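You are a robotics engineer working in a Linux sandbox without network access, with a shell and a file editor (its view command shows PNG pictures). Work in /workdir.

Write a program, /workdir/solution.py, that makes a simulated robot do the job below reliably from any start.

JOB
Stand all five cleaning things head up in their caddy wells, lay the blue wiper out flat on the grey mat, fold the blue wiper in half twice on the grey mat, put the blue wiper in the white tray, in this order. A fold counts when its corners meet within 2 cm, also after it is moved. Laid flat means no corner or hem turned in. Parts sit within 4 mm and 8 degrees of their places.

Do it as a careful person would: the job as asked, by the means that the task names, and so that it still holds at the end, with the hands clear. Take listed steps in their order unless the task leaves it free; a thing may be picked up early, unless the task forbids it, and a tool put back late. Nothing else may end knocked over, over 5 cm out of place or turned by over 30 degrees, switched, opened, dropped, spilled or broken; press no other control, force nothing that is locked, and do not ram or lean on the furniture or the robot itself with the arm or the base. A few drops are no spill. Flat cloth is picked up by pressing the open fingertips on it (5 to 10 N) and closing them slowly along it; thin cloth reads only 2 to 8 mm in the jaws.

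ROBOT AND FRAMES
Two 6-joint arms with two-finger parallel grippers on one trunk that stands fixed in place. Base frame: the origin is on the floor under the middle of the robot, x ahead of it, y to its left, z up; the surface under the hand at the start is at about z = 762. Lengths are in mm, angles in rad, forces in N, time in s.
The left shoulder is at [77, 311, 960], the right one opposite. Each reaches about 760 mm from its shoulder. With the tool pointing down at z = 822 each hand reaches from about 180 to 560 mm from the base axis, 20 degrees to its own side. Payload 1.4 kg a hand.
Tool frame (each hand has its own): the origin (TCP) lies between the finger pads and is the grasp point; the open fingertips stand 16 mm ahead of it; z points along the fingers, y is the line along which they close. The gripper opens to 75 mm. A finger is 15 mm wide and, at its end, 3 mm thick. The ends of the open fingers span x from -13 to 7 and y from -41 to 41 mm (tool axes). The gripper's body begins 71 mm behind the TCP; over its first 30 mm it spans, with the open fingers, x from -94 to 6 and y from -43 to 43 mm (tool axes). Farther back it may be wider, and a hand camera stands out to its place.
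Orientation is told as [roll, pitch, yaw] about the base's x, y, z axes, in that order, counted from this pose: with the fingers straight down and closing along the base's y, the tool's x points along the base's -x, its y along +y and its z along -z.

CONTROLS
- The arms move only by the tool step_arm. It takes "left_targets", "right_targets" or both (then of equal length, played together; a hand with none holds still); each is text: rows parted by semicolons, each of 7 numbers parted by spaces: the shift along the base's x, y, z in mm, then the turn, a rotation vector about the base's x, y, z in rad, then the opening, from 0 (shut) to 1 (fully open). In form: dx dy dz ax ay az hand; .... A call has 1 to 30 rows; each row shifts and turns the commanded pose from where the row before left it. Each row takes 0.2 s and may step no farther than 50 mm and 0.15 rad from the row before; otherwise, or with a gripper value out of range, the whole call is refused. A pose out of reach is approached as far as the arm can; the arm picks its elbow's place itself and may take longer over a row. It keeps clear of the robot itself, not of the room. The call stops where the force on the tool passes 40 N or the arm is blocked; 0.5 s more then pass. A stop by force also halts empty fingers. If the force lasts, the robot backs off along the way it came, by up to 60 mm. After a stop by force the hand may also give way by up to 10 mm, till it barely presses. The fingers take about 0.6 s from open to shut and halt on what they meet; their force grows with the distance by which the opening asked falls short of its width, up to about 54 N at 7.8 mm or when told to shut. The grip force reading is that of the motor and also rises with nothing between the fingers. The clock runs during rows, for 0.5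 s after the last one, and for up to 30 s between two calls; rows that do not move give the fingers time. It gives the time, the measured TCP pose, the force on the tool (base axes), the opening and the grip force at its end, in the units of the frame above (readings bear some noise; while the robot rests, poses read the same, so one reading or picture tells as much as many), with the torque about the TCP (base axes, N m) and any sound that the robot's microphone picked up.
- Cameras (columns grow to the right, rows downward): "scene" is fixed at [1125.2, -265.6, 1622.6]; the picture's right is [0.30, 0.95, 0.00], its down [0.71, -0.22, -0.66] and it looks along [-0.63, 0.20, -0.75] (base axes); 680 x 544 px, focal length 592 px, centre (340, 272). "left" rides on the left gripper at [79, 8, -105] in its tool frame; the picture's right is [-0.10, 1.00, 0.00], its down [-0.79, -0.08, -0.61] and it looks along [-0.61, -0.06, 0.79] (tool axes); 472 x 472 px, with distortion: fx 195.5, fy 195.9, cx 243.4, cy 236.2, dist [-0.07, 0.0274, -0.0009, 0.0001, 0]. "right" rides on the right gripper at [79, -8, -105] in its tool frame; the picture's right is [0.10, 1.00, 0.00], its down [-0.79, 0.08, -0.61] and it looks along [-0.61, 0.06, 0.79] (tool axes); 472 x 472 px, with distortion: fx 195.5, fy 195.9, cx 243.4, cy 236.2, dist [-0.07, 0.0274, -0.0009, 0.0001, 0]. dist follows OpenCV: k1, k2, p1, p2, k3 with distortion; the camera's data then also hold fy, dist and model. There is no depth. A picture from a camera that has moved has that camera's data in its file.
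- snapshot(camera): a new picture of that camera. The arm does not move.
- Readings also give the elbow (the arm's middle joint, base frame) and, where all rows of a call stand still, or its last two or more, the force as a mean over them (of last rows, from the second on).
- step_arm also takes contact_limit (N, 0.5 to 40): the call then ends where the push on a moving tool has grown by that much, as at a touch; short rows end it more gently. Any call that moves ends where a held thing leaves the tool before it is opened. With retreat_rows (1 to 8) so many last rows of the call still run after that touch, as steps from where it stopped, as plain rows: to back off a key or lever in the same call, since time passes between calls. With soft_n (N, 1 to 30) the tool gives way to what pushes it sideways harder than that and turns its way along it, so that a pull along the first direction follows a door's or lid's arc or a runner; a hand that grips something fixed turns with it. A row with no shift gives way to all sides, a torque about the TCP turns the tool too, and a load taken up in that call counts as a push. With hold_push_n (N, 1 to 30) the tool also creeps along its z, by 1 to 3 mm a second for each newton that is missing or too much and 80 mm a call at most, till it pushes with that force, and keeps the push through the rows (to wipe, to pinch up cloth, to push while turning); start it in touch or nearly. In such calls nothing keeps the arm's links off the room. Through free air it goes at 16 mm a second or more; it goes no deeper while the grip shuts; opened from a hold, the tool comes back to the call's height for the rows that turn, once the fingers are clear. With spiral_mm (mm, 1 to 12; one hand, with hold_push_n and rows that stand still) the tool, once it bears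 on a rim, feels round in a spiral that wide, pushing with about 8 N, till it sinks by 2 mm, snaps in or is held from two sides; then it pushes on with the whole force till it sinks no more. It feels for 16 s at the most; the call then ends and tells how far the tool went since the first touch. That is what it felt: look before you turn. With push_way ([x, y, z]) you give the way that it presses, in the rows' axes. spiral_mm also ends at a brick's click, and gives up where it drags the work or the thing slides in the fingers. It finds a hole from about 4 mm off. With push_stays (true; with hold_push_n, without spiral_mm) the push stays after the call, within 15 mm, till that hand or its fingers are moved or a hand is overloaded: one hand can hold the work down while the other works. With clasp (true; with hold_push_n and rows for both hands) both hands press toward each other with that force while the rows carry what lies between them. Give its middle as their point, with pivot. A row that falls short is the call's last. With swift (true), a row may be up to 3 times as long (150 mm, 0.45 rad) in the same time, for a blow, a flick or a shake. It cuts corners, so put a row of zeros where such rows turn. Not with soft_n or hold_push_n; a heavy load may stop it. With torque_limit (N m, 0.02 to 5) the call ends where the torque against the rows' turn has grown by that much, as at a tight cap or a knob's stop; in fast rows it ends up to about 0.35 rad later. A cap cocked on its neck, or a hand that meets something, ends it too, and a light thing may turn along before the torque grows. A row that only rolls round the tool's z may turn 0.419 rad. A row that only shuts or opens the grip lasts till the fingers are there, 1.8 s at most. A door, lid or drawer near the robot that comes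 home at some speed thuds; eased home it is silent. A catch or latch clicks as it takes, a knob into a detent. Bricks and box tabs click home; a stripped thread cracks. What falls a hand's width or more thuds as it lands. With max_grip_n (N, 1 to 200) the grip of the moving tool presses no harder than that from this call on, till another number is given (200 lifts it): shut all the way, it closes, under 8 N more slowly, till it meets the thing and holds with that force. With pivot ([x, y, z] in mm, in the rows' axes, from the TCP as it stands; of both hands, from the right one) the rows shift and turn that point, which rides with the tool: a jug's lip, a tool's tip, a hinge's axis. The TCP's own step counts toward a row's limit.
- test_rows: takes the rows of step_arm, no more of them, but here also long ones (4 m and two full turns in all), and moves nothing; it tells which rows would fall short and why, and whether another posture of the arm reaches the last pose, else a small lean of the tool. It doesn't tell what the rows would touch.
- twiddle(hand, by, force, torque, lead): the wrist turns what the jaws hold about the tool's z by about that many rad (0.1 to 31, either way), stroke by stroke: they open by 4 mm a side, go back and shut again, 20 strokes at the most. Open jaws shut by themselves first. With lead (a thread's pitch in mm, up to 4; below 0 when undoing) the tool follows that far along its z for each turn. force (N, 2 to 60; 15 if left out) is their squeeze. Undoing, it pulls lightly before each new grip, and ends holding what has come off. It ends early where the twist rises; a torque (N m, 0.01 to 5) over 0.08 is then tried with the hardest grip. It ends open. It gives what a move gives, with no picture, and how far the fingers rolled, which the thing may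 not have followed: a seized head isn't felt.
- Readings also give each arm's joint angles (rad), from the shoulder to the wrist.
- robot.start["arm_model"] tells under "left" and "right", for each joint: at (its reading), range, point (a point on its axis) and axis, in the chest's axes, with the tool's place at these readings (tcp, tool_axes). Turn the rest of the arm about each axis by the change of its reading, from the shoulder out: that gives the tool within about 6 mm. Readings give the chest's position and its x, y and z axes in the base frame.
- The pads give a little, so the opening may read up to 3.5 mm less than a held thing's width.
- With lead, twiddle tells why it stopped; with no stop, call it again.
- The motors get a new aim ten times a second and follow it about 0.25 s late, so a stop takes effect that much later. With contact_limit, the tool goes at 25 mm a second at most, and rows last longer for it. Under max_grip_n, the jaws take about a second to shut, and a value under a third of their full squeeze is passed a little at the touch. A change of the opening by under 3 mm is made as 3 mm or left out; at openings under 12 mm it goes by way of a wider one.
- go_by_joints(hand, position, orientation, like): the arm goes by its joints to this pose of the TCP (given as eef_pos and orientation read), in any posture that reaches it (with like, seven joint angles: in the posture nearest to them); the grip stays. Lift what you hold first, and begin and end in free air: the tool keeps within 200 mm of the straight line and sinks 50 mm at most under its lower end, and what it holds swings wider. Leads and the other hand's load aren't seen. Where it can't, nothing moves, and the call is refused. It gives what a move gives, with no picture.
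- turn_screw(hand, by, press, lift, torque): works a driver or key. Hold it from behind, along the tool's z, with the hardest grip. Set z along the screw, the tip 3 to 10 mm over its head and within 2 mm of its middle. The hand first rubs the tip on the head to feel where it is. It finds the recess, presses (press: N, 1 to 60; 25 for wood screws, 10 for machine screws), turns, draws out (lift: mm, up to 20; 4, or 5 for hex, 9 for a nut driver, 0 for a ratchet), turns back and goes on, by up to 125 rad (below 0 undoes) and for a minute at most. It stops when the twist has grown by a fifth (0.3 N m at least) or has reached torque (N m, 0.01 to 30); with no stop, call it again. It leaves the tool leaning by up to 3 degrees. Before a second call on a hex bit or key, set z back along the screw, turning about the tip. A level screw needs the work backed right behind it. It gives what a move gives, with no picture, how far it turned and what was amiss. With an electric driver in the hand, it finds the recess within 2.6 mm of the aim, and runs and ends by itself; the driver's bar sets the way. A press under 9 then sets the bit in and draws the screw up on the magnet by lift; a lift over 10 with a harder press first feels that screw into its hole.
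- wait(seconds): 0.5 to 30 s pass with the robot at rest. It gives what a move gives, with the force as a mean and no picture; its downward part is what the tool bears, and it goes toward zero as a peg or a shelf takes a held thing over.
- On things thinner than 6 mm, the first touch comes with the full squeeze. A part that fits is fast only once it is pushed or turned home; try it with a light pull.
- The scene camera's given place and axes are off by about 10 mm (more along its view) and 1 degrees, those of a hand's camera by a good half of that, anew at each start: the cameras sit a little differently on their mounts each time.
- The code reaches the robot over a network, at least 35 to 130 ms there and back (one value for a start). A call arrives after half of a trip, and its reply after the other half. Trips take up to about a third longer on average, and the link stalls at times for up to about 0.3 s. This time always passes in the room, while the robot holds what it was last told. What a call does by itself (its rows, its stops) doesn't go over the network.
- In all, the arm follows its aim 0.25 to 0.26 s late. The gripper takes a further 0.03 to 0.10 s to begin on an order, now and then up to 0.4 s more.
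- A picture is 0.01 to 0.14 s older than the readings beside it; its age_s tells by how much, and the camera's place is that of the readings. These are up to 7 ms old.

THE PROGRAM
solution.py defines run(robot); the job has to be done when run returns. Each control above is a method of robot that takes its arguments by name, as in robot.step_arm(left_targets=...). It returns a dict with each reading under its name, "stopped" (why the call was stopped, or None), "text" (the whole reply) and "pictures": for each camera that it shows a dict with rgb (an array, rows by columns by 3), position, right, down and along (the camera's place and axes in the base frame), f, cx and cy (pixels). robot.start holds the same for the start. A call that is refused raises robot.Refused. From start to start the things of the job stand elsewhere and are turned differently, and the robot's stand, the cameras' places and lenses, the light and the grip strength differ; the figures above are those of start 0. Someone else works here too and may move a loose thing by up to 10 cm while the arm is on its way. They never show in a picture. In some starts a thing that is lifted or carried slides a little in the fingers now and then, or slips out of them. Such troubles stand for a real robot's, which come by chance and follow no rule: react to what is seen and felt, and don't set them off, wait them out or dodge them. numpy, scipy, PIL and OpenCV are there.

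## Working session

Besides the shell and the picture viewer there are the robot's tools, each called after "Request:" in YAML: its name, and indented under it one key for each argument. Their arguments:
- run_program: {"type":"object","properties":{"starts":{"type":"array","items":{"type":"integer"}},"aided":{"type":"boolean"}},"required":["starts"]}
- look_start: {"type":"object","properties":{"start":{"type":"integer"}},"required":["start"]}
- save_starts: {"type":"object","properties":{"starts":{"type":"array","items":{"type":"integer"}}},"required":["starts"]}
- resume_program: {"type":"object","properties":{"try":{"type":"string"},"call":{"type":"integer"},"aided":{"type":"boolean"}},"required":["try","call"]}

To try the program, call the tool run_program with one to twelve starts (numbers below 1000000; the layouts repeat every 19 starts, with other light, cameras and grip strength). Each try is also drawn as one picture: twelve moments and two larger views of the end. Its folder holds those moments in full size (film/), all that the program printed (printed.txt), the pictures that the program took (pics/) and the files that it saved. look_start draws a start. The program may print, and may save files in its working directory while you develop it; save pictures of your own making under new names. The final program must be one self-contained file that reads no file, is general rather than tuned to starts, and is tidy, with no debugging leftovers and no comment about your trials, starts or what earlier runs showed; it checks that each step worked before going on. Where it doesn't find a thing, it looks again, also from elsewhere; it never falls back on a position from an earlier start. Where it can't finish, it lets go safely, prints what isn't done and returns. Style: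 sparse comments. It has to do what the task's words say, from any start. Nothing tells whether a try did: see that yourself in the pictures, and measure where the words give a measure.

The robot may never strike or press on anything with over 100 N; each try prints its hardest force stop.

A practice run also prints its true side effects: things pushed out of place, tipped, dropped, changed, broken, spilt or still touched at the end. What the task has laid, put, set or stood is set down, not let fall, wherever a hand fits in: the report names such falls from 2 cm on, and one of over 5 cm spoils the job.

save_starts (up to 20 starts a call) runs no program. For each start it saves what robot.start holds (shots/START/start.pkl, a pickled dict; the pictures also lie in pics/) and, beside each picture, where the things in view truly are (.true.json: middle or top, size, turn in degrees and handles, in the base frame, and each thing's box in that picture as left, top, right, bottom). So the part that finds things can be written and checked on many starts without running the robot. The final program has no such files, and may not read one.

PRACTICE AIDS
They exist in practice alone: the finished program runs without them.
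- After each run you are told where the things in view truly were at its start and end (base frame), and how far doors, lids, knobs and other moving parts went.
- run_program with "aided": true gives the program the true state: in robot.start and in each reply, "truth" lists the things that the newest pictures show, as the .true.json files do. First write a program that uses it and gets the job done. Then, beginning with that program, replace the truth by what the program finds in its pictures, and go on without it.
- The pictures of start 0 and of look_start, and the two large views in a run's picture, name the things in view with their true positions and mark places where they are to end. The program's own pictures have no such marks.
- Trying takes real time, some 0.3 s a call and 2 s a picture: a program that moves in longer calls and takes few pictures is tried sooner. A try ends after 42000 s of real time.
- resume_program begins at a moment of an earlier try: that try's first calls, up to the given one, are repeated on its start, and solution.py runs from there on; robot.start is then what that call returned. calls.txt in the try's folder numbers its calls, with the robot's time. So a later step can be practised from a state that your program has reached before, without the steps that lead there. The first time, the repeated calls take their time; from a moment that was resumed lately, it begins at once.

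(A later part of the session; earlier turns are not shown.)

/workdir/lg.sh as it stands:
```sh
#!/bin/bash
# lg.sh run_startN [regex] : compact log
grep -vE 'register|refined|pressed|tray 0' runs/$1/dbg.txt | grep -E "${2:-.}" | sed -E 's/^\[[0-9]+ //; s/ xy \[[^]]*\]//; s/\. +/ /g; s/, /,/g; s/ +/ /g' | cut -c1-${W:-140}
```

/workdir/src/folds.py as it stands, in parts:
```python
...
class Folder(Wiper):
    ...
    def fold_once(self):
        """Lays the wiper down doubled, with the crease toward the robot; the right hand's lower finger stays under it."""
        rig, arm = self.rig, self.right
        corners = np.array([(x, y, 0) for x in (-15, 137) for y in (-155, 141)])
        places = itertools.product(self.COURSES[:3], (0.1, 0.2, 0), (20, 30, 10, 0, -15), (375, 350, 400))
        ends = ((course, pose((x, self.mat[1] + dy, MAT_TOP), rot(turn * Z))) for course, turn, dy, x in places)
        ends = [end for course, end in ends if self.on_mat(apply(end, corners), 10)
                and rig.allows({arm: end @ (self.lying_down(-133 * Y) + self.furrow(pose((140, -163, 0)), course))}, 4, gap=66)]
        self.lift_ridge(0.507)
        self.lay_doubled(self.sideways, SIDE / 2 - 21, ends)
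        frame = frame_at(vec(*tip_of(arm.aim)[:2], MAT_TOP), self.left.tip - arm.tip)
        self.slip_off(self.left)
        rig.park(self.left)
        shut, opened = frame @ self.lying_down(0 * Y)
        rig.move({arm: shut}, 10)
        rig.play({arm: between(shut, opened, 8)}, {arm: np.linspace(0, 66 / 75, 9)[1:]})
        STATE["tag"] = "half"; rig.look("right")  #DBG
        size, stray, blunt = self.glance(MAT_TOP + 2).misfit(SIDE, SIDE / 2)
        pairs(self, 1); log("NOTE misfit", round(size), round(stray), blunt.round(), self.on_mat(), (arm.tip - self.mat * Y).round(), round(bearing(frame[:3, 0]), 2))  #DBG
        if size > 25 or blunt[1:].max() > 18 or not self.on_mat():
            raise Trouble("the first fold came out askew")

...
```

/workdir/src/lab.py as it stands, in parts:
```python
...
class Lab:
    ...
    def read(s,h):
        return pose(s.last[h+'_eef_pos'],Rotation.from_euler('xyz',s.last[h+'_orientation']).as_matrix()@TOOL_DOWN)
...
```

Request:
run_program:
  starts: [100,111,114,115,116,118,123,125,127,129,131,132]
  aided: true

```text
start 100: the program ran to its end; ended at 1335 s after 727 calls; force stops 0; side effects: none; picture: runs/122_start100/film.png
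truly, at the start (base frame, mm): cleaning caddy middle [617.0, 362.0, 778.0], turned 118.0 degrees; alcohol dispenser middle [532.0, 199.0, 808.0], turned 84.0 degrees; swab tube middle [348.0, 454.0, 803.0], turned -98.0 degrees; flux pen middle [434.0, 408.0, 767.0], turned 12.0 degrees; board brush middle [386.0, 325.0, 776.0], turned 0.0 degrees; cleaning gel bottle middle [488.0, 324.0, 804.0], turned 19.0 degrees; blue wiper middle [406.0, -305.0, 781.0], its own corners [[349.0, -243.0, 763.0], [373.0, -376.0, 776.0], [420.0, -378.0, 782.0], [451.0, -212.0, 761.0]], 26% lying open; grey mat top [505.0, 0.0, 762.0], turned -90.0 degrees; wiper tray top [650.0, -325.0, 764.0], turned -90.0 degrees
truly, at the end (base frame, mm): cleaning caddy middle [612.0, 360.0, 778.0], turned 115.0 degrees; alcohol dispenser middle [644.0, 292.0, 812.0], turned 142.0 degrees; swab tube middle [622.0, 338.0, 809.0], turned -87.0 degrees; flux pen middle [606.0, 373.0, 826.0], turned -39.0 degrees; board brush middle [592.0, 403.0, 830.0], turned 115.0 degrees; cleaning gel bottle middle [576.0, 437.0, 810.0], turned 44.0 degrees; blue wiper middle [663.0, -329.0, 767.0], its own corners [[738.0, -264.0, 767.0], [739.0, -260.0, 765.0], [733.0, -262.0, 765.0], [732.0, -261.0, 765.0]], 27% lying open; grey mat top [505.0, 0.0, 762.0], turned -90.0 degrees; wiper tray top [650.0, -325.0, 764.0], turned -90.0 degrees; white tray middle [650.0, -325.0, 772.0], turned -90.0 degrees
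The job is done.

start 111: the program ran to its end; ended at 1390 s after 737 calls; force stops 0; side effects: none; picture: runs/122_start111/film.png
truly, at the start (base frame, mm): cleaning caddy middle [650.0, 263.0, 778.0], turned -40.0 degrees; alcohol dispenser middle [470.0, 150.0, 806.0], turned -97.0 degrees; swab tube middle [451.0, 335.0, 803.0], turned 86.0 degrees; flux pen middle [345.0, 228.0, 777.0], turned 0.0 degrees; board brush middle [386.0, 225.0, 776.0], turned 0.0 degrees; cleaning gel bottle middle [448.0, 217.0, 804.0], turned 139.0 degrees; blue wiper middle [395.0, -437.0, 780.0], its own corners [[340.0, -368.0, 761.0], [327.0, -489.0, 783.0], [388.0, -508.0, 766.0], [476.0, -383.0, 761.0]], 28% lying open; grey mat top [505.0, -100.0, 762.0], turned -90.0 degrees; wiper tray top [650.0, -425.0, 764.0], turned -90.0 degrees
truly, at the end (base frame, mm): cleaning caddy middle [648.0, 264.0, 778.0], turned -40.0 degrees; alcohol dispenser middle [589.0, 314.0, 812.0], turned -93.0 degrees; swab tube middle [630.0, 280.0, 809.0], turned 60.0 degrees; flux pen middle [660.0, 255.0, 826.0], turned -29.0 degrees; board brush middle [685.0, 234.0, 830.0], turned 140.0 degrees; cleaning gel bottle middle [715.0, 208.0, 810.0], turned -172.0 degrees; blue wiper middle [351.0, -77.0, 770.0], its own corners [[327.0, -275.0, 774.0], [256.0, -83.0, 772.0], [307.0, 92.0, 783.0], [479.0, -48.0, 767.0]], 41% lying open; grey mat top [505.0, -100.0, 762.0], turned -90.0 degrees; wiper tray top [650.0, -425.0, 764.0], turned -90.0 degrees; white tray middle [650.0, -425.0, 772.0], turned -90.0 degrees
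Not done: laying the blue wiper out flat; the first fold; the second fold; putting the blue wiper in the tray.

start 114: the program ran to its end; ended at 1379 s after 788 calls; force stops 0; side effects: none; picture: runs/122_start114/film.png
truly, at the start (base frame, mm): cleaning caddy middle [390.0, 441.0, 778.0], turned -166.0 degrees; alcohol dispenser middle [415.0, 206.0, 806.0], turned 11.0 degrees; swab tube middle [405.0, 326.0, 803.0], turned 45.0 degrees; flux pen middle [266.0, 281.0, 767.0], turned 1.0 degrees; board brush middle [335.0, 279.0, 776.0], turned 3.0 degrees; cleaning gel bottle middle [536.0, 252.0, 804.0], turned 68.0 degrees; blue wiper middle [356.0, -339.0, 783.0], its own corners [[290.0, -286.0, 769.0], [348.0, -405.0, 761.0], [368.0, -409.0, 761.0], [383.0, -223.0, 763.0]], 27% lying open; grey mat top [455.0, -50.0, 762.0], turned -90.0 degrees; wiper tray top [600.0, -375.0, 764.0], turned -90.0 degrees; white tray middle [600.0, -375.0, 772.0], turned -90.0 degrees
truly, at the end (base frame, mm): cleaning caddy middle [390.0, 441.0, 778.0], turned -166.0 degrees; alcohol dispenser middle [463.0, 458.0, 812.0], turned 99.0 degrees; swab tube middle [412.0, 447.0, 809.0], turned -47.0 degrees; flux pen middle [375.0, 438.0, 826.0], turned 33.0 degrees; board brush middle [343.0, 429.0, 830.0], turned -166.0 degrees; cleaning gel bottle middle [305.0, 420.0, 810.0], turned -85.0 degrees; blue wiper middle [441.0, -33.0, 763.0], its own corners [[296.0, 106.0, 763.0], [575.0, 122.0, 769.0], [595.0, -166.0, 763.0], [303.0, -182.0, 766.0]], 97% lying open; grey mat top [455.0, -50.0, 762.0], turned -90.0 degrees; wiper tray top [600.0, -375.0, 764.0], turned -90.0 degrees; white tray middle [600.0, -375.0, 772.0], turned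 -90.0 degrees; bench wiper middle [899.0, 101.0, 763.0], its own corners [[1086.0, -44.0, 763.0], [1043.0, 277.0, 765.0], [723.0, 241.0, 763.0], [766.0, -80.0, 764.0]], 100% lying open
Not done: laying the blue wiper out flat; the first fold; the second fold; putting the blue wiper in the tray.

start 115: the program ran to its end; ended at 1476 s after 866 calls; force stops 0; side effects: none; picture: runs/122_start115/film.png
truly, at the start (base frame, mm): cleaning caddy middle [528.0, 207.0, 779.0], turned 106.0 degrees; alcohol dispenser middle [410.0, 149.0, 806.0], turned -85.0 degrees; swab tube middle [412.0, 239.0, 803.0], turned -127.0 degrees; flux pen middle [236.0, 288.0, 767.0], turned 164.0 degrees; board brush middle [334.0, 226.0, 776.0], turned 0.0 degrees; cleaning gel bottle middle [347.0, 129.0, 804.0], turned -113.0 degrees; blue wiper middle [314.0, -442.0, 784.0], its own corners [[269.0, -380.0, 762.0], [291.0, -492.0, 772.0], [319.0, -508.0, 761.0], [362.0, -343.0, 761.0]], 23% lying open; grey mat top [455.0, -100.0, 762.0], turned -90.0 degrees; wiper tray top [635.0, -425.0, 764.0], turned -83.0 degrees; white tray middle [635.0, -425.0, 772.0], turned -83.0 degrees
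truly, at the end (base frame, mm): cleaning caddy middle [528.0, 207.0, 779.0], turned 106.0 degrees; alcohol dispenser middle [548.0, 135.0, 814.0], turned -9.0 degrees; swab tube middle [535.0, 185.0, 810.0], turned 160.0 degrees; flux pen middle [523.0, 221.0, 827.0], turned -5.0 degrees; board brush middle [515.0, 254.0, 831.0], turned 105.0 degrees; cleaning gel bottle middle [504.0, 290.0, 810.0], turned -82.0 degrees; blue wiper middle [436.0, -144.0, 764.0], its own corners [[431.0, -295.0, 765.0], [448.0, -11.0, 774.0], [545.0, 6.0, 764.0], [550.0, -289.0, 763.0]], 67% lying open; grey mat top [455.0, -100.0, 762.0], turned -90.0 degrees; wiper tray top [635.0, -426.0, 764.0], turned -83.0 degrees
Not done: laying the blue wiper out flat; the first fold; the second fold; putting the blue wiper in the tray.

start 116: the program ran to its end; ended at 1156 s after 647 calls; force stops 0; side effects: none; picture: runs/122_start116/film.png
truly, at the start (base frame, mm): cleaning caddy middle [511.0, 219.0, 779.0], turned 111.0 degrees; alcohol dispenser middle [398.0, 198.0, 806.0], turned 71.0 degrees; swab tube middle [390.0, 267.0, 803.0], turned -8.0 degrees; flux pen middle [243.0, 273.0, 777.0], turned -3.0 degrees; board brush middle [286.0, 275.0, 776.0], turned 0.0 degrees; cleaning gel bottle middle [275.0, 395.0, 804.0], turned 141.0 degrees; blue wiper middle [301.0, -392.0, 778.0], its own corners [[234.0, -342.0, 761.0], [266.0, -470.0, 788.0], [317.0, -462.0, 772.0], [351.0, -276.0, 761.0]], 30% lying open; grey mat top [405.0, -50.0, 762.0], turned -90.0 degrees; wiper tray top [571.0, -380.0, 764.0], turned -95.0 degrees; white tray middle [571.0, -380.0, 772.0], turned -95.0 degrees; white plastic bag middle [631.0, 560.0, 788.0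]
truly, at the end (base frame, mm): cleaning caddy middle [509.0, 219.0, 779.0], turned 112.0 degrees; alcohol dispenser middle [536.0, 149.0, 814.0], turned -28.0 degrees; swab tube middle [517.0, 198.0, 810.0], turned 29.0 degrees; flux pen middle [503.0, 233.0, 827.0], turned 78.0 degrees; board brush middle [491.0, 265.0, 831.0], turned 112.0 degrees; cleaning gel bottle middle [477.0, 300.0, 810.0], turned 164.0 degrees; blue wiper middle [585.0, -384.0, 767.0], its own corners [[661.0, -315.0, 765.0], [659.0, -321.0, 765.0], [656.0, -319.0, 765.0], [657.0, -322.0, 771.0]], 26% lying open; grey mat top [405.0, -50.0, 762.0], turned -90.0 degrees; wiper tray top [571.0, -380.0, 764.0], turned -95.0 degrees; white tray middle [571.0, -380.0, 772.0], turned -95.0 degrees
The job is done.

start 118: the program ran to its end; ended at 1423 s after 800 calls; force stops 0; side effects: none; picture: runs/122_start118/film.png
truly, at the start (base frame, mm): cleaning caddy middle [582.0, 373.0, 778.0], turned -88.0 degrees; alcohol dispenser middle [486.0, 301.0, 806.0], turned -71.0 degrees; swab tube middle [471.0, 513.0, 803.0], turned -132.0 degrees; flux pen middle [312.0, 366.0, 767.0], turned -5.0 degrees; board brush middle [386.0, 375.0, 776.0], turned 0.0 degrees; cleaning gel bottle middle [721.0, 378.0, 804.0], turned -149.0 degrees; blue wiper middle [402.0, -250.0, 780.0], its own corners [[353.0, -205.0, 762.0], [352.0, -314.0, 782.0], [437.0, -320.0, 772.0], [475.0, -178.0, 761.0]], 25% lying open; grey mat top [505.0, 50.0, 762.0], turned -90.0 degrees; wiper tray top [668.0, -267.0, 764.0], turned -86.0 degrees
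truly, at the end (base frame, mm): cleaning caddy middle [578.0, 373.0, 778.0], turned -88.0 degrees; alcohol dispenser middle [574.0, 448.0, 812.0], turned -26.0 degrees; swab tube middle [578.0, 397.0, 809.0], turned -25.0 degrees; flux pen middle [579.0, 358.0, 826.0], turned 74.0 degrees; board brush middle [579.0, 324.0, 830.0], turned 93.0 degrees; cleaning gel bottle middle [582.0, 287.0, 810.0], turned -132.0 degrees; blue wiper middle [431.0, 24.0, 765.0], its own corners [[488.0, 126.0, 763.0], [467.0, 181.0, 764.0], [520.0, -102.0, 764.0], [512.0, -122.0, 763.0]], 50% lying open; grey mat top [505.0, 50.0, 762.0], turned -90.0 degrees; wiper tray top [666.0, -290.0, 764.0], turned -81.0 degrees
Not done: laying the blue wiper out flat; the first fold; the second fold; putting the blue wiper in the tray.

start 123: the program ran to its end; ended at 1385 s after 726 calls; force stops 0; side effects: none; picture: runs/122_start123/film.png
truly, at the start (base frame, mm): cleaning caddy middle [579.0, 476.0, 778.0], turned 77.0 degrees; alcohol dispenser middle [437.0, 350.0, 806.0], turned -117.0 degrees; swab tube middle [455.0, 484.0, 803.0], turned -92.0 degrees; flux pen middle [294.0, 432.0, 777.0], turned 0.0 degrees; board brush middle [336.0, 425.0, 776.0], turned 0.0 degrees; cleaning gel bottle middle [435.0, 537.0, 804.0], turned -179.0 degrees; blue wiper middle [342.0, -263.0, 778.0], its own corners [[302.0, -216.0, 766.0], [286.0, -331.0, 761.0], [356.0, -329.0, 803.0], [406.0, -142.0, 761.0]], 32% lying open; grey mat top [455.0, 100.0, 762.0], turned -90.0 degrees; wiper tray top [611.0, -239.0, 764.0], turned -89.0 degrees
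truly, at the end (base frame, mm): cleaning caddy middle [578.0, 475.0, 778.0], turned 78.0 degrees; alcohol dispenser middle [560.0, 401.0, 812.0], turned -55.0 degrees; swab tube middle [573.0, 452.0, 809.0], turned -34.0 degrees; flux pen middle [581.0, 488.0, 826.0], turned 90.0 degrees; board brush middle [588.0, 523.0, 830.0], turned 78.0 degrees; cleaning gel bottle middle [597.0, 560.0, 810.0], turned -86.0 degrees; blue wiper middle [392.0, 35.0, 777.0], its own corners [[413.0, 52.0, 763.0], [437.0, 105.0, 769.0], [395.0, 83.0, 763.0], [369.0, -4.0, 762.0]], 21% lying open; grey mat top [455.0, 100.0, 762.0], turned -90.0 degrees; wiper tray top [611.0, -240.0, 764.0], turned -89.0 degrees
Not done: laying the blue wiper out flat; the first fold; the second fold; putting the blue wiper in the tray.

start 125: the program ran to its end; ended at 1165 s after 663 calls; force stops 0; side effects: none; picture: runs/122_start125/film.png
truly, at the start (base frame, mm): cleaning caddy middle [492.0, 382.0, 778.0], turned 67.0 degrees; alcohol dispenser middle [364.0, 258.0, 806.0], turned -100.0 degrees; swab tube middle [304.0, 431.0, 803.0], turned -24.0 degrees; flux pen middle [219.0, 330.0, 767.0], turned 1.0 degrees; board brush middle [283.0, 328.0, 776.0], turned 0.0 degrees; cleaning gel bottle middle [333.0, 349.0, 804.0], turned -27.0 degrees; blue wiper middle [271.0, -345.0, 782.0], its own corners [[197.0, -320.0, 761.0], [282.0, -421.0, 776.0], [302.0, -406.0, 780.0], [289.0, -250.0, 762.0]], 27% lying open; grey mat top [405.0, 0.0, 762.0], turned -90.0 degrees; wiper tray top [629.0, -330.0, 764.0], turned -85.0 degrees; white tray middle [629.0, -330.0, 772.0], turned -85.0 degrees
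truly, at the end (base frame, mm): cleaning caddy middle [491.0, 382.0, 778.0], turned 67.0 degrees; alcohol dispenser middle [462.0, 312.0, 812.0], turned -18.0 degrees; swab tube middle [482.0, 360.0, 809.0], turned 59.0 degrees; flux pen middle [497.0, 395.0, 826.0], turned 138.0 degrees; board brush middle [510.0, 426.0, 830.0], turned 67.0 degrees; cleaning gel bottle middle [524.0, 461.0, 810.0], turned -80.0 degrees; blue wiper middle [627.0, -343.0, 767.0], its own corners [[696.0, -277.0, 765.0], [703.0, -279.0, 769.0], [701.0, -277.0, 767.0], [698.0, -280.0, 766.0]], 26% lying open; grey mat top [405.0, 0.0, 762.0], turned -90.0 degrees; wiper tray top [629.0, -330.0, 764.0], turned -85.0 degrees; white tray middle [629.0, -330.0, 772.0], turned -85.0 degrees
The job is done.

start 127: the program ran to its end; ended at 1452 s after 826 calls; force stops 0; side effects: none; picture: runs/122_start127/film.png
truly, at the start (base frame, mm): cleaning caddy middle [657.0, 316.0, 778.0], turned -65.0 degrees; alcohol dispenser middle [515.0, 245.0, 806.0], turned -79.0 degrees; swab tube middle [537.0, 345.0, 803.0], turned 89.0 degrees; flux pen middle [469.0, 361.0, 767.0], turned -5.0 degrees; board brush middle [380.0, 331.0, 776.0], turned -2.0 degrees; cleaning gel bottle middle [382.0, 481.0, 804.0], turned 139.0 degrees; blue wiper middle [385.0, -301.0, 778.0], its own corners [[336.0, -234.0, 761.0], [346.0, -344.0, 770.0], [442.0, -408.0, 760.0], [436.0, -193.0, 763.0]], 35% lying open; grey mat top [505.0, 0.0, 762.0], turned -90.0 degrees; wiper tray top [699.0, -325.0, 764.0], turned -97.0 degrees
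truly, at the end (base frame, mm): cleaning caddy middle [656.0, 316.0, 778.0], turned -65.0 degrees; alcohol dispenser middle [623.0, 385.0, 812.0], turned -99.0 degrees; swab tube middle [646.0, 338.0, 809.0], turned 39.0 degrees; flux pen middle [663.0, 304.0, 826.0], turned 52.0 degrees; board brush middle [677.0, 273.0, 830.0], turned 115.0 degrees; cleaning gel bottle middle [694.0, 238.0, 810.0], turned 89.0 degrees; blue wiper middle [444.0, 93.0, 766.0], its own corners [[508.0, 163.0, 763.0], [504.0, 159.0, 763.0], [498.0, 176.0, 773.0], [499.0, 172.0, 773.0]], 27% lying open; grey mat top [505.0, 0.0, 762.0], turned -90.0 degrees; wiper tray top [699.0, -325.0, 764.0], turned -97.0 degrees
Not done: laying the blue wiper out flat; the first fold; the second fold; putting the blue wiper in the tray.

start 129: the program ran to its end; ended at 1270 s after 737 calls; force stops 0; side effects: none; picture: runs/122_start129/film.png
truly, at the start (base frame, mm): cleaning caddy middle [617.0, 395.0, 778.0], turned 130.0 degrees; alcohol dispenser middle [475.0, 301.0, 806.0], turned 15.0 degrees; swab tube middle [408.0, 381.0, 803.0], turned -45.0 degrees; flux pen middle [239.0, 391.0, 768.0], turned -177.0 degrees; board brush middle [336.0, 375.0, 776.0], turned 0.0 degrees; cleaning gel bottle middle [382.0, 292.0, 804.0], turned -23.0 degrees; blue wiper middle [341.0, -325.0, 781.0], its own corners [[267.0, -278.0, 763.0], [291.0, -400.0, 771.0], [373.0, -373.0, 772.0], [370.0, -211.0, 761.0]], 28% lying open; grey mat top [455.0, 50.0, 762.0], turned -90.0 degrees; wiper tray top [669.0, -261.0, 764.0], turned -88.0 degrees
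truly, at the end (base frame, mm): cleaning caddy middle [615.0, 393.0, 778.0], turned 130.0 degrees; alcohol dispenser middle [663.0, 335.0, 812.0], turned -5.0 degrees; swab tube middle [629.0, 375.0, 809.0], turned -92.0 degrees; flux pen middle [606.0, 405.0, 826.0], turned -167.0 degrees; board brush middle [584.0, 431.0, 830.0], turned 130.0 degrees; cleaning gel bottle middle [560.0, 459.0, 810.0], turned -13.0 degrees; blue wiper middle [671.0, -249.0, 768.0], its own corners [[742.0, -180.0, 765.0], [715.0, -165.0, 768.0], [749.0, -188.0, 765.0], [743.0, -183.0, 766.0]], 27% lying open; grey mat top [455.0, 50.0, 762.0], turned -90.0 degrees; wiper tray top [669.0, -261.0, 764.0], turned -88.0 degrees; white tray middle [669.0, -261.0, 772.0], turned -88.0 degrees
The job is done.

start 131: the program ran to its end; ended at 1363 s after 789 calls; force stops 0; side effects: none; picture: runs/122_start131/film.png
truly, at the start (base frame, mm): cleaning caddy middle [456.0, 339.0, 778.0], turned 88.0 degrees; alcohol dispenser middle [394.0, 190.0, 806.0], turned -91.0 degrees; swab tube middle [284.0, 405.0, 803.0], turned 19.0 degrees; flux pen middle [245.0, 265.0, 777.0], turned 1.0 degrees; board brush middle [286.0, 276.0, 776.0], turned 0.0 degrees; cleaning gel bottle middle [368.0, 381.0, 804.0], turned -36.0 degrees; blue wiper middle [293.0, -407.0, 778.0], its own corners [[226.0, -347.0, 761.0], [225.0, -482.0, 761.0], [288.0, -470.0, 781.0], [393.0, -310.0, 761.0]], 30% lying open; grey mat top [405.0, -50.0, 762.0], turned -90.0 degrees; wiper tray top [588.0, -368.0, 764.0], turned -82.0 degrees; white tray middle [588.0, -368.0, 772.0], turned -82.0 degrees; white plastic bag middle [631.0, 561.0, 788.0]
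truly, at the end (base frame, mm): cleaning caddy middle [456.0, 339.0, 778.0], turned 88.0 degrees; alcohol dispenser middle [452.0, 264.0, 812.0], turned 162.0 degrees; swab tube middle [454.0, 315.0, 809.0], turned 121.0 degrees; flux pen middle [457.0, 352.0, 826.0], turned 24.0 degrees; board brush middle [458.0, 387.0, 830.0], turned 88.0 degrees; cleaning gel bottle middle [459.0, 424.0, 810.0], turned -113.0 degrees; blue wiper middle [597.0, -380.0, 767.0], its own corners [[664.0, -306.0, 767.0], [662.0, -309.0, 765.0], [672.0, -313.0, 772.0], [670.0, -310.0, 768.0]], 26% lying open; grey mat top [405.0, -50.0, 762.0], turned -90.0 degrees; wiper tray top [588.0, -374.0, 764.0], turned -82.0 degrees; white tray middle [588.0, -374.0, 772.0], turned -82.0 degrees
The job is done.

start 132: the program ran to its end; ended at 1394 s after 846 calls; force stops 0; side effects: none; picture: runs/122_start132/film.png
truly, at the start (base frame, mm): cleaning caddy middle [602.0, 141.0, 778.0], turned 5.0 degrees; alcohol dispenser middle [447.0, 157.0, 806.0], turned -103.0 degrees; swab tube middle [250.0, 204.0, 803.0], turned 105.0 degrees; flux pen middle [294.0, 232.0, 777.0], turned 0.0 degrees; board brush middle [336.0, 225.0, 776.0], turned 0.0 degrees; cleaning gel bottle middle [555.0, 218.0, 804.0], turned -17.0 degrees; blue wiper middle [324.0, -412.0, 777.0], its own corners [[278.0, -359.0, 761.0], [263.0, -479.0, 793.0], [315.0, -481.0, 766.0], [412.0, -351.0, 761.0]], 29% lying open; grey mat top [455.0, -100.0, 762.0], turned -90.0 degrees; wiper tray top [618.0, -421.0, 764.0], turned -95.0 degrees; white tray middle [618.0, -421.0, 772.0], turned -95.0 degrees; white plastic bag middle [681.0, 510.0, 788.0]
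truly, at the end (base frame, mm): cleaning caddy middle [602.0, 141.0, 778.0], turned 5.0 degrees; alcohol dispenser middle [526.0, 134.0, 812.0], turned -67.0 degrees; swab tube middle [579.0, 139.0, 809.0], turned 176.0 degrees; flux pen middle [616.0, 143.0, 826.0], turned -95.0 degrees; board brush middle [649.0, 146.0, 830.0], turned -175.0 degrees; cleaning gel bottle middle [687.0, 149.0, 810.0], turned -83.0 degrees; blue wiper middle [325.0, -178.0, 767.0], its own corners [[466.0, -233.0, 763.0], [316.0, 18.0, 763.0], [436.0, -134.0, 763.0], [297.0, -348.0, 771.0]], 52% lying open; grey mat top [455.0, -100.0, 762.0], turned -90.0 degrees; wiper tray top [618.0, -421.0, 764.0], turned -95.0 degrees; white tray middle [618.0, -421.0, 772.0], turned -95.0 degrees
Not done: laying the blue wiper out flat; the first fold; the second fold; putting the blue wiper in the tray.
```

```bash
cd /workdir; for d in runs/122_*; do echo == $d; grep -E 'PAIRS [12]|SETBACK|DONE|LATE|LEFT' $d/dbg.txt | sed -E 's/ xy .*//; s/ [rl] reach.*//; s/TROUBLE SETBACK the/!/; s/\. +/ /g; s/ +/ /g; s/PAIRS /P/; s/ came out askew//; s/ #[0-9]+\]/]/' | tr '\n' ' '; echo; done
```

```text
== runs/122_start100
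[344] LEFT [] [796] P1 [ 4 42.] [861] P2 [12 10 36 7 42 42.] [911] P2 [ 9 9 10 2 2 1.] [913] NOTE DONE [1219] P1 [3 8.] [1286] P2 [6 7 8 8 6 3.] [1333] P2 [5 6 7 6 7 1.] [1335] NOTE DONE 
== runs/122_start111
[314] LEFT [] [550] P1 [5 6.] [613] P2 [6 6 6 3 7 6.] [660] P2 [4 4 4 3 6 6.] [663] NOTE DONE [844] P1 [8 6.] [906] P2 [3 6 5 7 8 5.] [954] P2 [2 5 4 5 6 4.] [956] NOTE DONE [1390] TROUBLE LATE 
== runs/122_start114
[332] LEFT [] [584] P1 [4 9.] [646] P2 [ 1 12 12 12 12 4.] [689] P2 [ 2 10 9 11 9 5.] [691] NOTE DONE [878] P1 [6 8.] [939] P2 [61 63 6 7 59 60.] [941] ! second fold [1192] P1 [7 7.] [1252] P2 [7 9.] [1255] ! second fold [1379] TROUBLE LATE 
== runs/122_start115
[418] LEFT [] [731] P1 [4 9.] [793] P2 [14 6 5 11 13 3.] [838] P2 [13 4 2 10 13 3.] [840] NOTE DONE [1047] P1 [17 39.] [1085] ! first fold [1476] TROUBLE LATE 
== runs/122_start116
[310] LEFT [] [577] P1 [7 8.] [639] P2 [ 9 8 5 9 10 8.] [683] P2 [5 7 4 8 8 7.] [686] NOTE DONE [1047] P1 [9 9.] [1109] P2 [7 9 9 3 7 7.] [1153] P2 [ 6 6 10 4 6 7.] [1156] NOTE DONE 
== runs/122_start118
[378] LEFT [] [614] P1 [2 6.] [678] P2 [ 2 12 11 10 9 3.] [724] P2 [2 4 8 5 8 5.] [727] ! blue wiper doesn't lie folded in the tray [735] P2 [2 4 8 5 8 5.] [1379] P1 [81 24.] [1417] ! first fold [1423] TROUBLE LATE 
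== runs/122_start123
[325] LEFT [] [533] P1 [ 2 53.] [598] P2 [ 1 26 35 25 35 56.] [600] ! second fold [795] P1 [9 4.] [861] P2 [11 15 12 5 19 23.] [907] P2 [ 7 11 11 4 16 19.] [909] NOTE DONE [1384] TROUBLE LATE 
== runs/122_start125
[386] LEFT [] [727] P1 [5 2.] [790] P2 [ 6 16 16 12 12 1.] [836] P2 [5 5 4 5 4 1.] [839] NOTE DONE [1053] P1 [6 3.] [1117] P2 [8 5 6 4 6 6.] [1163] P2 [8 5 4 3 6 4.] [1165] NOTE DONE 
== runs/122_start127
[300] LEFT [] [650] P1 [5 8.] [712] P2 [7 7 5 1 5 5.] [759] P2 [5 4 4 1 6 5.] [762] NOTE DONE [1096] P1 [23 9.] [1158] P2 [19 25 22 22 34 34.] [1160] ! second fold [1386] P1 [ 6 18.] [1450] P2 [ 6 19 16 21 17 4.] [1452] ! second fold [1452] TROUBLE LATE 
== runs/122_start129
[343] LEFT [] [562] P1 [4 9.] [623] P2 [1 6 5 7 5 5.] [670] P2 [2 4 6 5 5 6.] [672] NOTE DONE [856] P1 [6 4.] [917] P2 [10 9 5 2 7 7.] [962] P2 [7 6 5 2 6 7.] [964] NOTE DONE [1159] P1 [38 16.] [1221] P2 [32 9 1 41 32 9.] [1267] P2 [31 11 3 41 33 8.] [1270] NOTE DONE 
== runs/122_start131
[297] LEFT [] [473] P1 [2 6.] [534] P2 [2 4 4 2 4 5.] [579] P2 [2 2 5 1 5 5.] [581] NOTE DONE [952] P1 [23 3.] [1014] P2 [24 11 4 19 23 8.] [1057] P2 [ 6 11 4 7 8 10.] [1060] ! blue wiper doesn't lie folded in the tray [1067] P2 [ 6 11 4 7 8 10.] [1255] P1 [25 9.] [1318] P2 [25 12 7 28 27 6.] [1361] P2 [ 4 12 7 13 9 5.] [1363] NOTE DONE 
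== runs/122_start132
[1317] LEFT [] [1394] TROUBLE LATE 
```

```bash
cd /workdir && cat > t_10.py <<'EOF'
import re,glob,sys
for d in sorted(glob.glob(f'runs/{sys.argv[1]}_*')):
    L=open(d+'/dbg.txt').read().splitlines(); last=None; lastf=None
    for k,l in enumerate(L):
        if 'SURVEY' in l: last=l
        if 'flaws' in l: lastf=l
        if 'NOTE smooth' in l:
            nxt=next((m for m in L[k:] if 'SURVEY' in m),''); nf=next((m for m in L[k:] if 'flaws' in m),'')
            g=lambda m:re.sub(r'\.?\s+',' ',re.search(r'D (\[.*?\])',m).group(1)) if 'D [' in m else ''
            f=lambda m:' '.join(m.split('flaws')[1].split()[:2]) if m else ''
            print(d[-3:],l.split()[1],re.search(r'smooth (.*?\])',l).group(1),g(last),'->',g(nxt),'|',f(lastf),'->',f(nf))
EOF
python3 t_10.py 122
```

```text
100 #383] 1 3 24 [-18, 17] [287 416 264 291 358 258.] -> [288 410 269 295 384 272.] | 15 4 -> 6 4
100 #589] 3 2 22 [-16, 14] [292 416 267 296 363 252.] -> [288 413 264 290 372 271.] | 22 8 -> 11 9
100 #628] 1 3 16 [-14, 15] [288 413 280 290 396 287.] -> [290 409 288 296 412 287.] | 11 8 -> 5 5
111 #283] 3 2 18 [-10, 18] [284 406 290 287 412 295.] -> [290 404 286 288 412 290.] | 18 9 -> 12 5
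114 #646] 3 2 19 [-16, 13] [261 405 288 288 395 296.] -> [284 407 279 288 404 295.] | 19 8 -> 15 3
115 #399] 3 2 20 [-14, 15] [289 409 279 294 408 293.] -> [286 411 294 291 412 292.] | 20 5 -> 8 5
115 #736] 3 2 25 [-15, 13] [275 407 297 267 391 290.] -> [279 413 296 286 400 290.] | 25 10 -> 7 8
115 #811] 0 3 24 [-12, 3] [286 411 294 274 395 287.] -> [283 412 295 276 395 287.] | 24 3 -> 23 4
118 #318] 1 0 21 [-13, 15] [294 401 290 290 410 273.] -> [292 405 285 290 415 293.] | 21 5 -> 12 6
118 #719] 1 3 26 [-18, 16] [263 396 289 291 394 272.] -> [282 417 286 294 395 286.] | 21 24 -> 13 3
118 #739] 0 2 24 [-14, 19] [282 417 286 294 395 286.] -> [287 405 290 293 415 290.] | 13 3 -> 8 4
125 #390] 1 3 18 [-17, 7] [293 404 293 284 416 290.] -> [292 418 292 294 412 296.] | 16 3 -> 5 4
127 #322] 3 2 23 [-15, 18] [295 402 271 297 416 293.] -> [288 405 290 293 417 292.] | 23 6 -> 16 6
127 #342] 0 3 16 [-13, 9] [288 405 290 293 417 292.] -> [297 405 286 296 420 289.] | 16 6 -> 7 6
127 #567] 3 2 23 [-13, 17] [288 408 270 286 383 275.] -> [286 408 285 281 386 272.] | 23 9 -> 13 7
127 #588] 1 3 22 [-17, 8] [286 408 285 281 386 272.] -> [292 405 287 287 404 278.] | 13 7 -> 4 6
127 #753] 1 3 17 [-13, 6] [281 415 277 292 383 279.] -> [294 418 288 295 401 282.] | 14 5 -> 3 5
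131 #522] 1 3 27 [-20, 14] [280 420 293 285 391 291.] -> [292 415 290 291 409 291.] | 20 9 -> 6 4
```

```bash
cd /workdir; ./lg.sh 122_start132 'TROUBLE|LEFT|SEATS|plan|NOTE' | head -60; for s in 100 123 129 131 127 115 118; do echo == $s; grep -B12 'PAIRS 1' runs/122_start$s/dbg.txt | grep -E 'flaws|PAIRS 1' | sed -E 's/ xy \[[^]]*\]//; s/\. +/ /g; s/, /,/g; s/ +/ /g' | cut -c1-150; done
```

```text
#164] TROUBLE the flux pen has slipped out of the fingers l reach 0.12 23/26 j3 beam 129 room 35 swab tube apart 288
#287] TROUBLE the swab tube doesn't go into its well l reach 1.01 1/2 j2 beam 270 room -30 caddy apart 490
#402] TROUBLE the alcohol dispenser doesn't go into its well l reach 0.53 1/2 j3 beam 286 room -38 caddy apart 483
#513] TROUBLE the flux pen doesn't go into its well l reach 0.81 1/2 j4 beam 330 room -18 caddy apart 501
#610] TROUBLE the alcohol dispenser isn't where it was seen l reach 0.27 7/8 j3 beam 274 room 39 alcohol dispenser apart 385
#665] TROUBLE the board brush doesn't sit in the hand as it should l reach 0.81 9/10 j2 beam 154 room 20 alcohol dispenser apart 362
#738] TROUBLE the alcohol dispenser isn't where it was seen l reach 0.32 19/20 j3 beam 212 room 14 swab tube apart 378
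#804] LEFT []
#804] SEATS dis [0,0,6] t0 tub [1,0,6] t0 pen [0,1,6] t0 bru [-1,1,6] t0 bot [-1,1,6] t0
#828] NOTE tip [ -18 71 -290.] left [[103,-36,110],[3,0,-14],[-10,-63,50],[54,-94,253]]
#828] NOTE section [78 32 78.] [ -9 -22.] 80 0.1
#834] NOTE caught 2.0 [[129,-7,55],[8,10,-68],[22,-36,-5],[82,-70,198]]
#846] TROUBLE LATE
#846] NOTE END 4
== 100
[753 #414] NOTE flaws 6 5 [3 4 1 2.] [ 2 4 1 12.] [3.9 3.5 3.5 3.5] true [ 2 4 8 22.]
[796 #440] PAIRS 1 [ 4 42.] rel [[0,0,2],[1,0,6],[-41,288,2],[-68,255,2]]
[1175 #640] NOTE flaws 5 5 [3 4 3 1.] [1 3 1 9.] [3.9 3.3 3.5 3.4] true [ 3 5 6 20.]
[1219 #666] PAIRS 1 [3 8.] rel [[0,0,5],[-1,-3,6],[-29,286,6],[-35,291,2]]
== 123
[472 #268] NOTE flaws 14 7 [7 3 5 2.] [6 3 6 2.] [3.5 3.4 3.5 3.4] true [7 9 4 4.]
[533 #295] PAIRS 1 [ 2 53.] rel [[0,0,2],[-1,2,2],[37,-271,4],[-1,-239,22]]
[751 #410] NOTE flaws 14 5 [3 1 7 3.] [8 2 6 3.] [3.3 3.4 3.6 3.4] true [16 4 7 2.]
[795 #437] PAIRS 1 [9 4.] rel [[0,0,2],[-33,290,6],[-32,289,2],[-9,0,2]]
== 129
[517 #309] NOTE flaws 8 4 [6 2 8 3.] [6 2 6 2.] [3.7 3.3 3.6 3.1] true [9 5 4 4.]
[562 #337] PAIRS 1 [4 9.] rel [[0,0,2],[-1,-3,4],[36,-290,2],[27,-290,2]]
[816 #477] NOTE flaws 8 5 [8 1 6 2.] [4 1 4 2.] [3.7 3.3 3.6 3.4] true [3 5 4 2.]
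[856 #501] PAIRS 1 [6 4.] rel [[0,0,3],[-37,285,4],[-36,288,2],[-6,-2,2]]
[1116 #650] NOTE flaws 7 6 [7 3 6 3.] [6 2 5 1.] [3.7 3.4 3.6 3.6] true [5 5 5 3.]
[1159 #677] PAIRS 1 [38 16.] rel [[0,0,2],[-37,9,3],[35,-273,3],[27,-287,2]]
== 131
[432 #265] NOTE flaws 8 4 [8 1 3 1.] [7 1 3 1.] [3.6 3.4 3.5 3.2] true [7 3 3 6.]
[473 #290] PAIRS 1 [2 6.] rel [[0,0,2],[2,0,3],[35,-288,3],[29,-289,2]]
[910 #534] NOTE flaws 6 4 [2 2 2 1.] [2 4 1 6.] [3 3.4 3.3 3.5] true [ 7 4 3 12.]
[952 #560] PAIRS 1 [23 3.] rel [[0,0,3],[-14,-18,1],[27,-291,2],[28,-288,2]]
[1212 #704] NOTE flaws 8 5 [3 3 1 2.] [3 2 0 9.] [3.1 3.4 3.4 3.8] true [ 7 6 5 15.]
[1255 #730] PAIRS 1 [25 9.] rel [[0,0,6],[-16,-19,2],[31,-292,2],[33,-283,3]]
== 127
[608 #354] NOTE flaws 7 6 [8 3 3 5.] [2 3 1 3.] [3.5 3.5 3.4 3.3] true [2 5 4 8.]
[650 #380] PAIRS 1 [5 8.] rel [[0,0,2],[29,-290,4],[34,-284,3],[2,5,3]]
[1054 #600] NOTE flaws 4 6 [5 4 4 1.] [ 7 3 1 10.] [3.7 3.5 3.6 3.7] true [20 3 3 16.]
[1096 #625] PAIRS 1 [23 9.] rel [[0,0,2],[29,-287,11],[30,-286,2],[-15,-17,1]]
[1344 #765] NOTE flaws 3 5 [7 7 4 6.] [5 8 1 2.] [3.2 3.3 3.4 3.6] true [ 4 12 4 4.]
[1386 #791] PAIRS 1 [ 6 18.] rel [[0,0,5],[-5,-4,4],[10,-287,21],[21,-282,8]]
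== 115
[679 #411] NOTE flaws 8 5 [5 2 3 5.] [7 3 2 1.] [3.9 3.5 3.5 3.4] true [14 5 3 4.]
[731 #437] PAIRS 1 [4 9.] rel [[0,0,2],[23,-292,2],[28,-285,4],[0,4,3]]
[1047 #625] PAIRS 1 [17 39.] rel [[0,0,2],[-1,17,5],[-44,304,2],[-8,290,2]]
== 118
[572 #330] NOTE flaws 12 6 [12 3 5 1.] [3 3 3 1.] [3.6 3.5 3.4 3.5] true [2 2 4 4.]
[614 #355] PAIRS 1 [2 6.] rel [[0,0,2],[0,1,4],[34,-285,2],[29,-289,2]]
[1336 #751] NOTE flaws 8 4 [1 1 7 3.] [1 0 4 2.] [3.4 3.4 3.5 3.9] true [ 2 5 10 2.]
[1379 #777] PAIRS 1 [81 24.] rel [[0,0,2],[-3,81,3],[45,-199,2],[36,-221,2]]
```

```bash
cd /workdir && cat cv.py; W=420 python3 cv.py 4 400 122_100:405-441/examine,hang,down,half && cp v/a.png v/b.png && W=420 python3 cv.py 4 400 122_123:268-296/lifted,hang,down,half
```

```text
# cv.py ncols size run_start:lo-hi[/tag,tag] ... : upright crops of hand views / scene crops round the cloth, with true corners
exec(open('dev.py').read())
nc,S=int(sys.argv[1]),int(sys.argv[2]); ims=[]
for a in sys.argv[3:]:
    a,_,tags=a.partition('/'); r,rg=a.split(':'); r=r.replace('_','_start'); D=load_run('runs/'+r)
    rgs=[list(map(int,x.split('-'))) for x in rg.split(',')]
    for e in D['log']:
        if not any(x[0]<=e['n']<=x[-1] for x in rgs) or tags and e['tag'] not in tags.split(','): continue
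        v=view_of(e); t=tdict(e['truth'] or []).get('blue wiper'); im=np.clip(v.raw*v.image.mean((0,1))/v.raw.mean((0,1))*1.15,0,255).astype(np.uint8)
        c=fixed_of(D,np.array(t['own_corners'])) if t else np.zeros((0,3)); px=v.project(c)
        if e['cam']=='scene':
            m=ndimage.label(v.map('wiper')>.6)[0]; m=m==1+np.bincount(m.ravel())[1:].argmax(); ys,xs=np.nonzero(m)
            h=max(np.ptp(xs),np.ptp(ys))//2+14; o=vec((xs.min()+xs.max())//2-h,(ys.min()+ys.max())//2-h); w=2*h
        else:
            w=int(os.environ.get('W',260)); o=vec(243-w//2,215-w*.6)
        s=S/w; A=np.array([[s,0,-o[0]*s],[0,s,-o[1]*s]])
        if e['cam']!='scene': A=np.array([[-1,0,S],[0,-1,S]])@np.r_[A,[[0,0,1]]]
        im=cv2.warpAffine(im,A,(S,S),flags=cv2.INTER_CUBIC)
        for k,p in enumerate(px): dots(im,A@np.r_[p,1],[(255,0,0),(0,255,0),(255,255,0),(255,0,255)][k],r=2)
        text(im,f"{r[9:]} #{e['n']} {e['tag']}"); ims.append(im)
save('a',grid(ims,nc))
```

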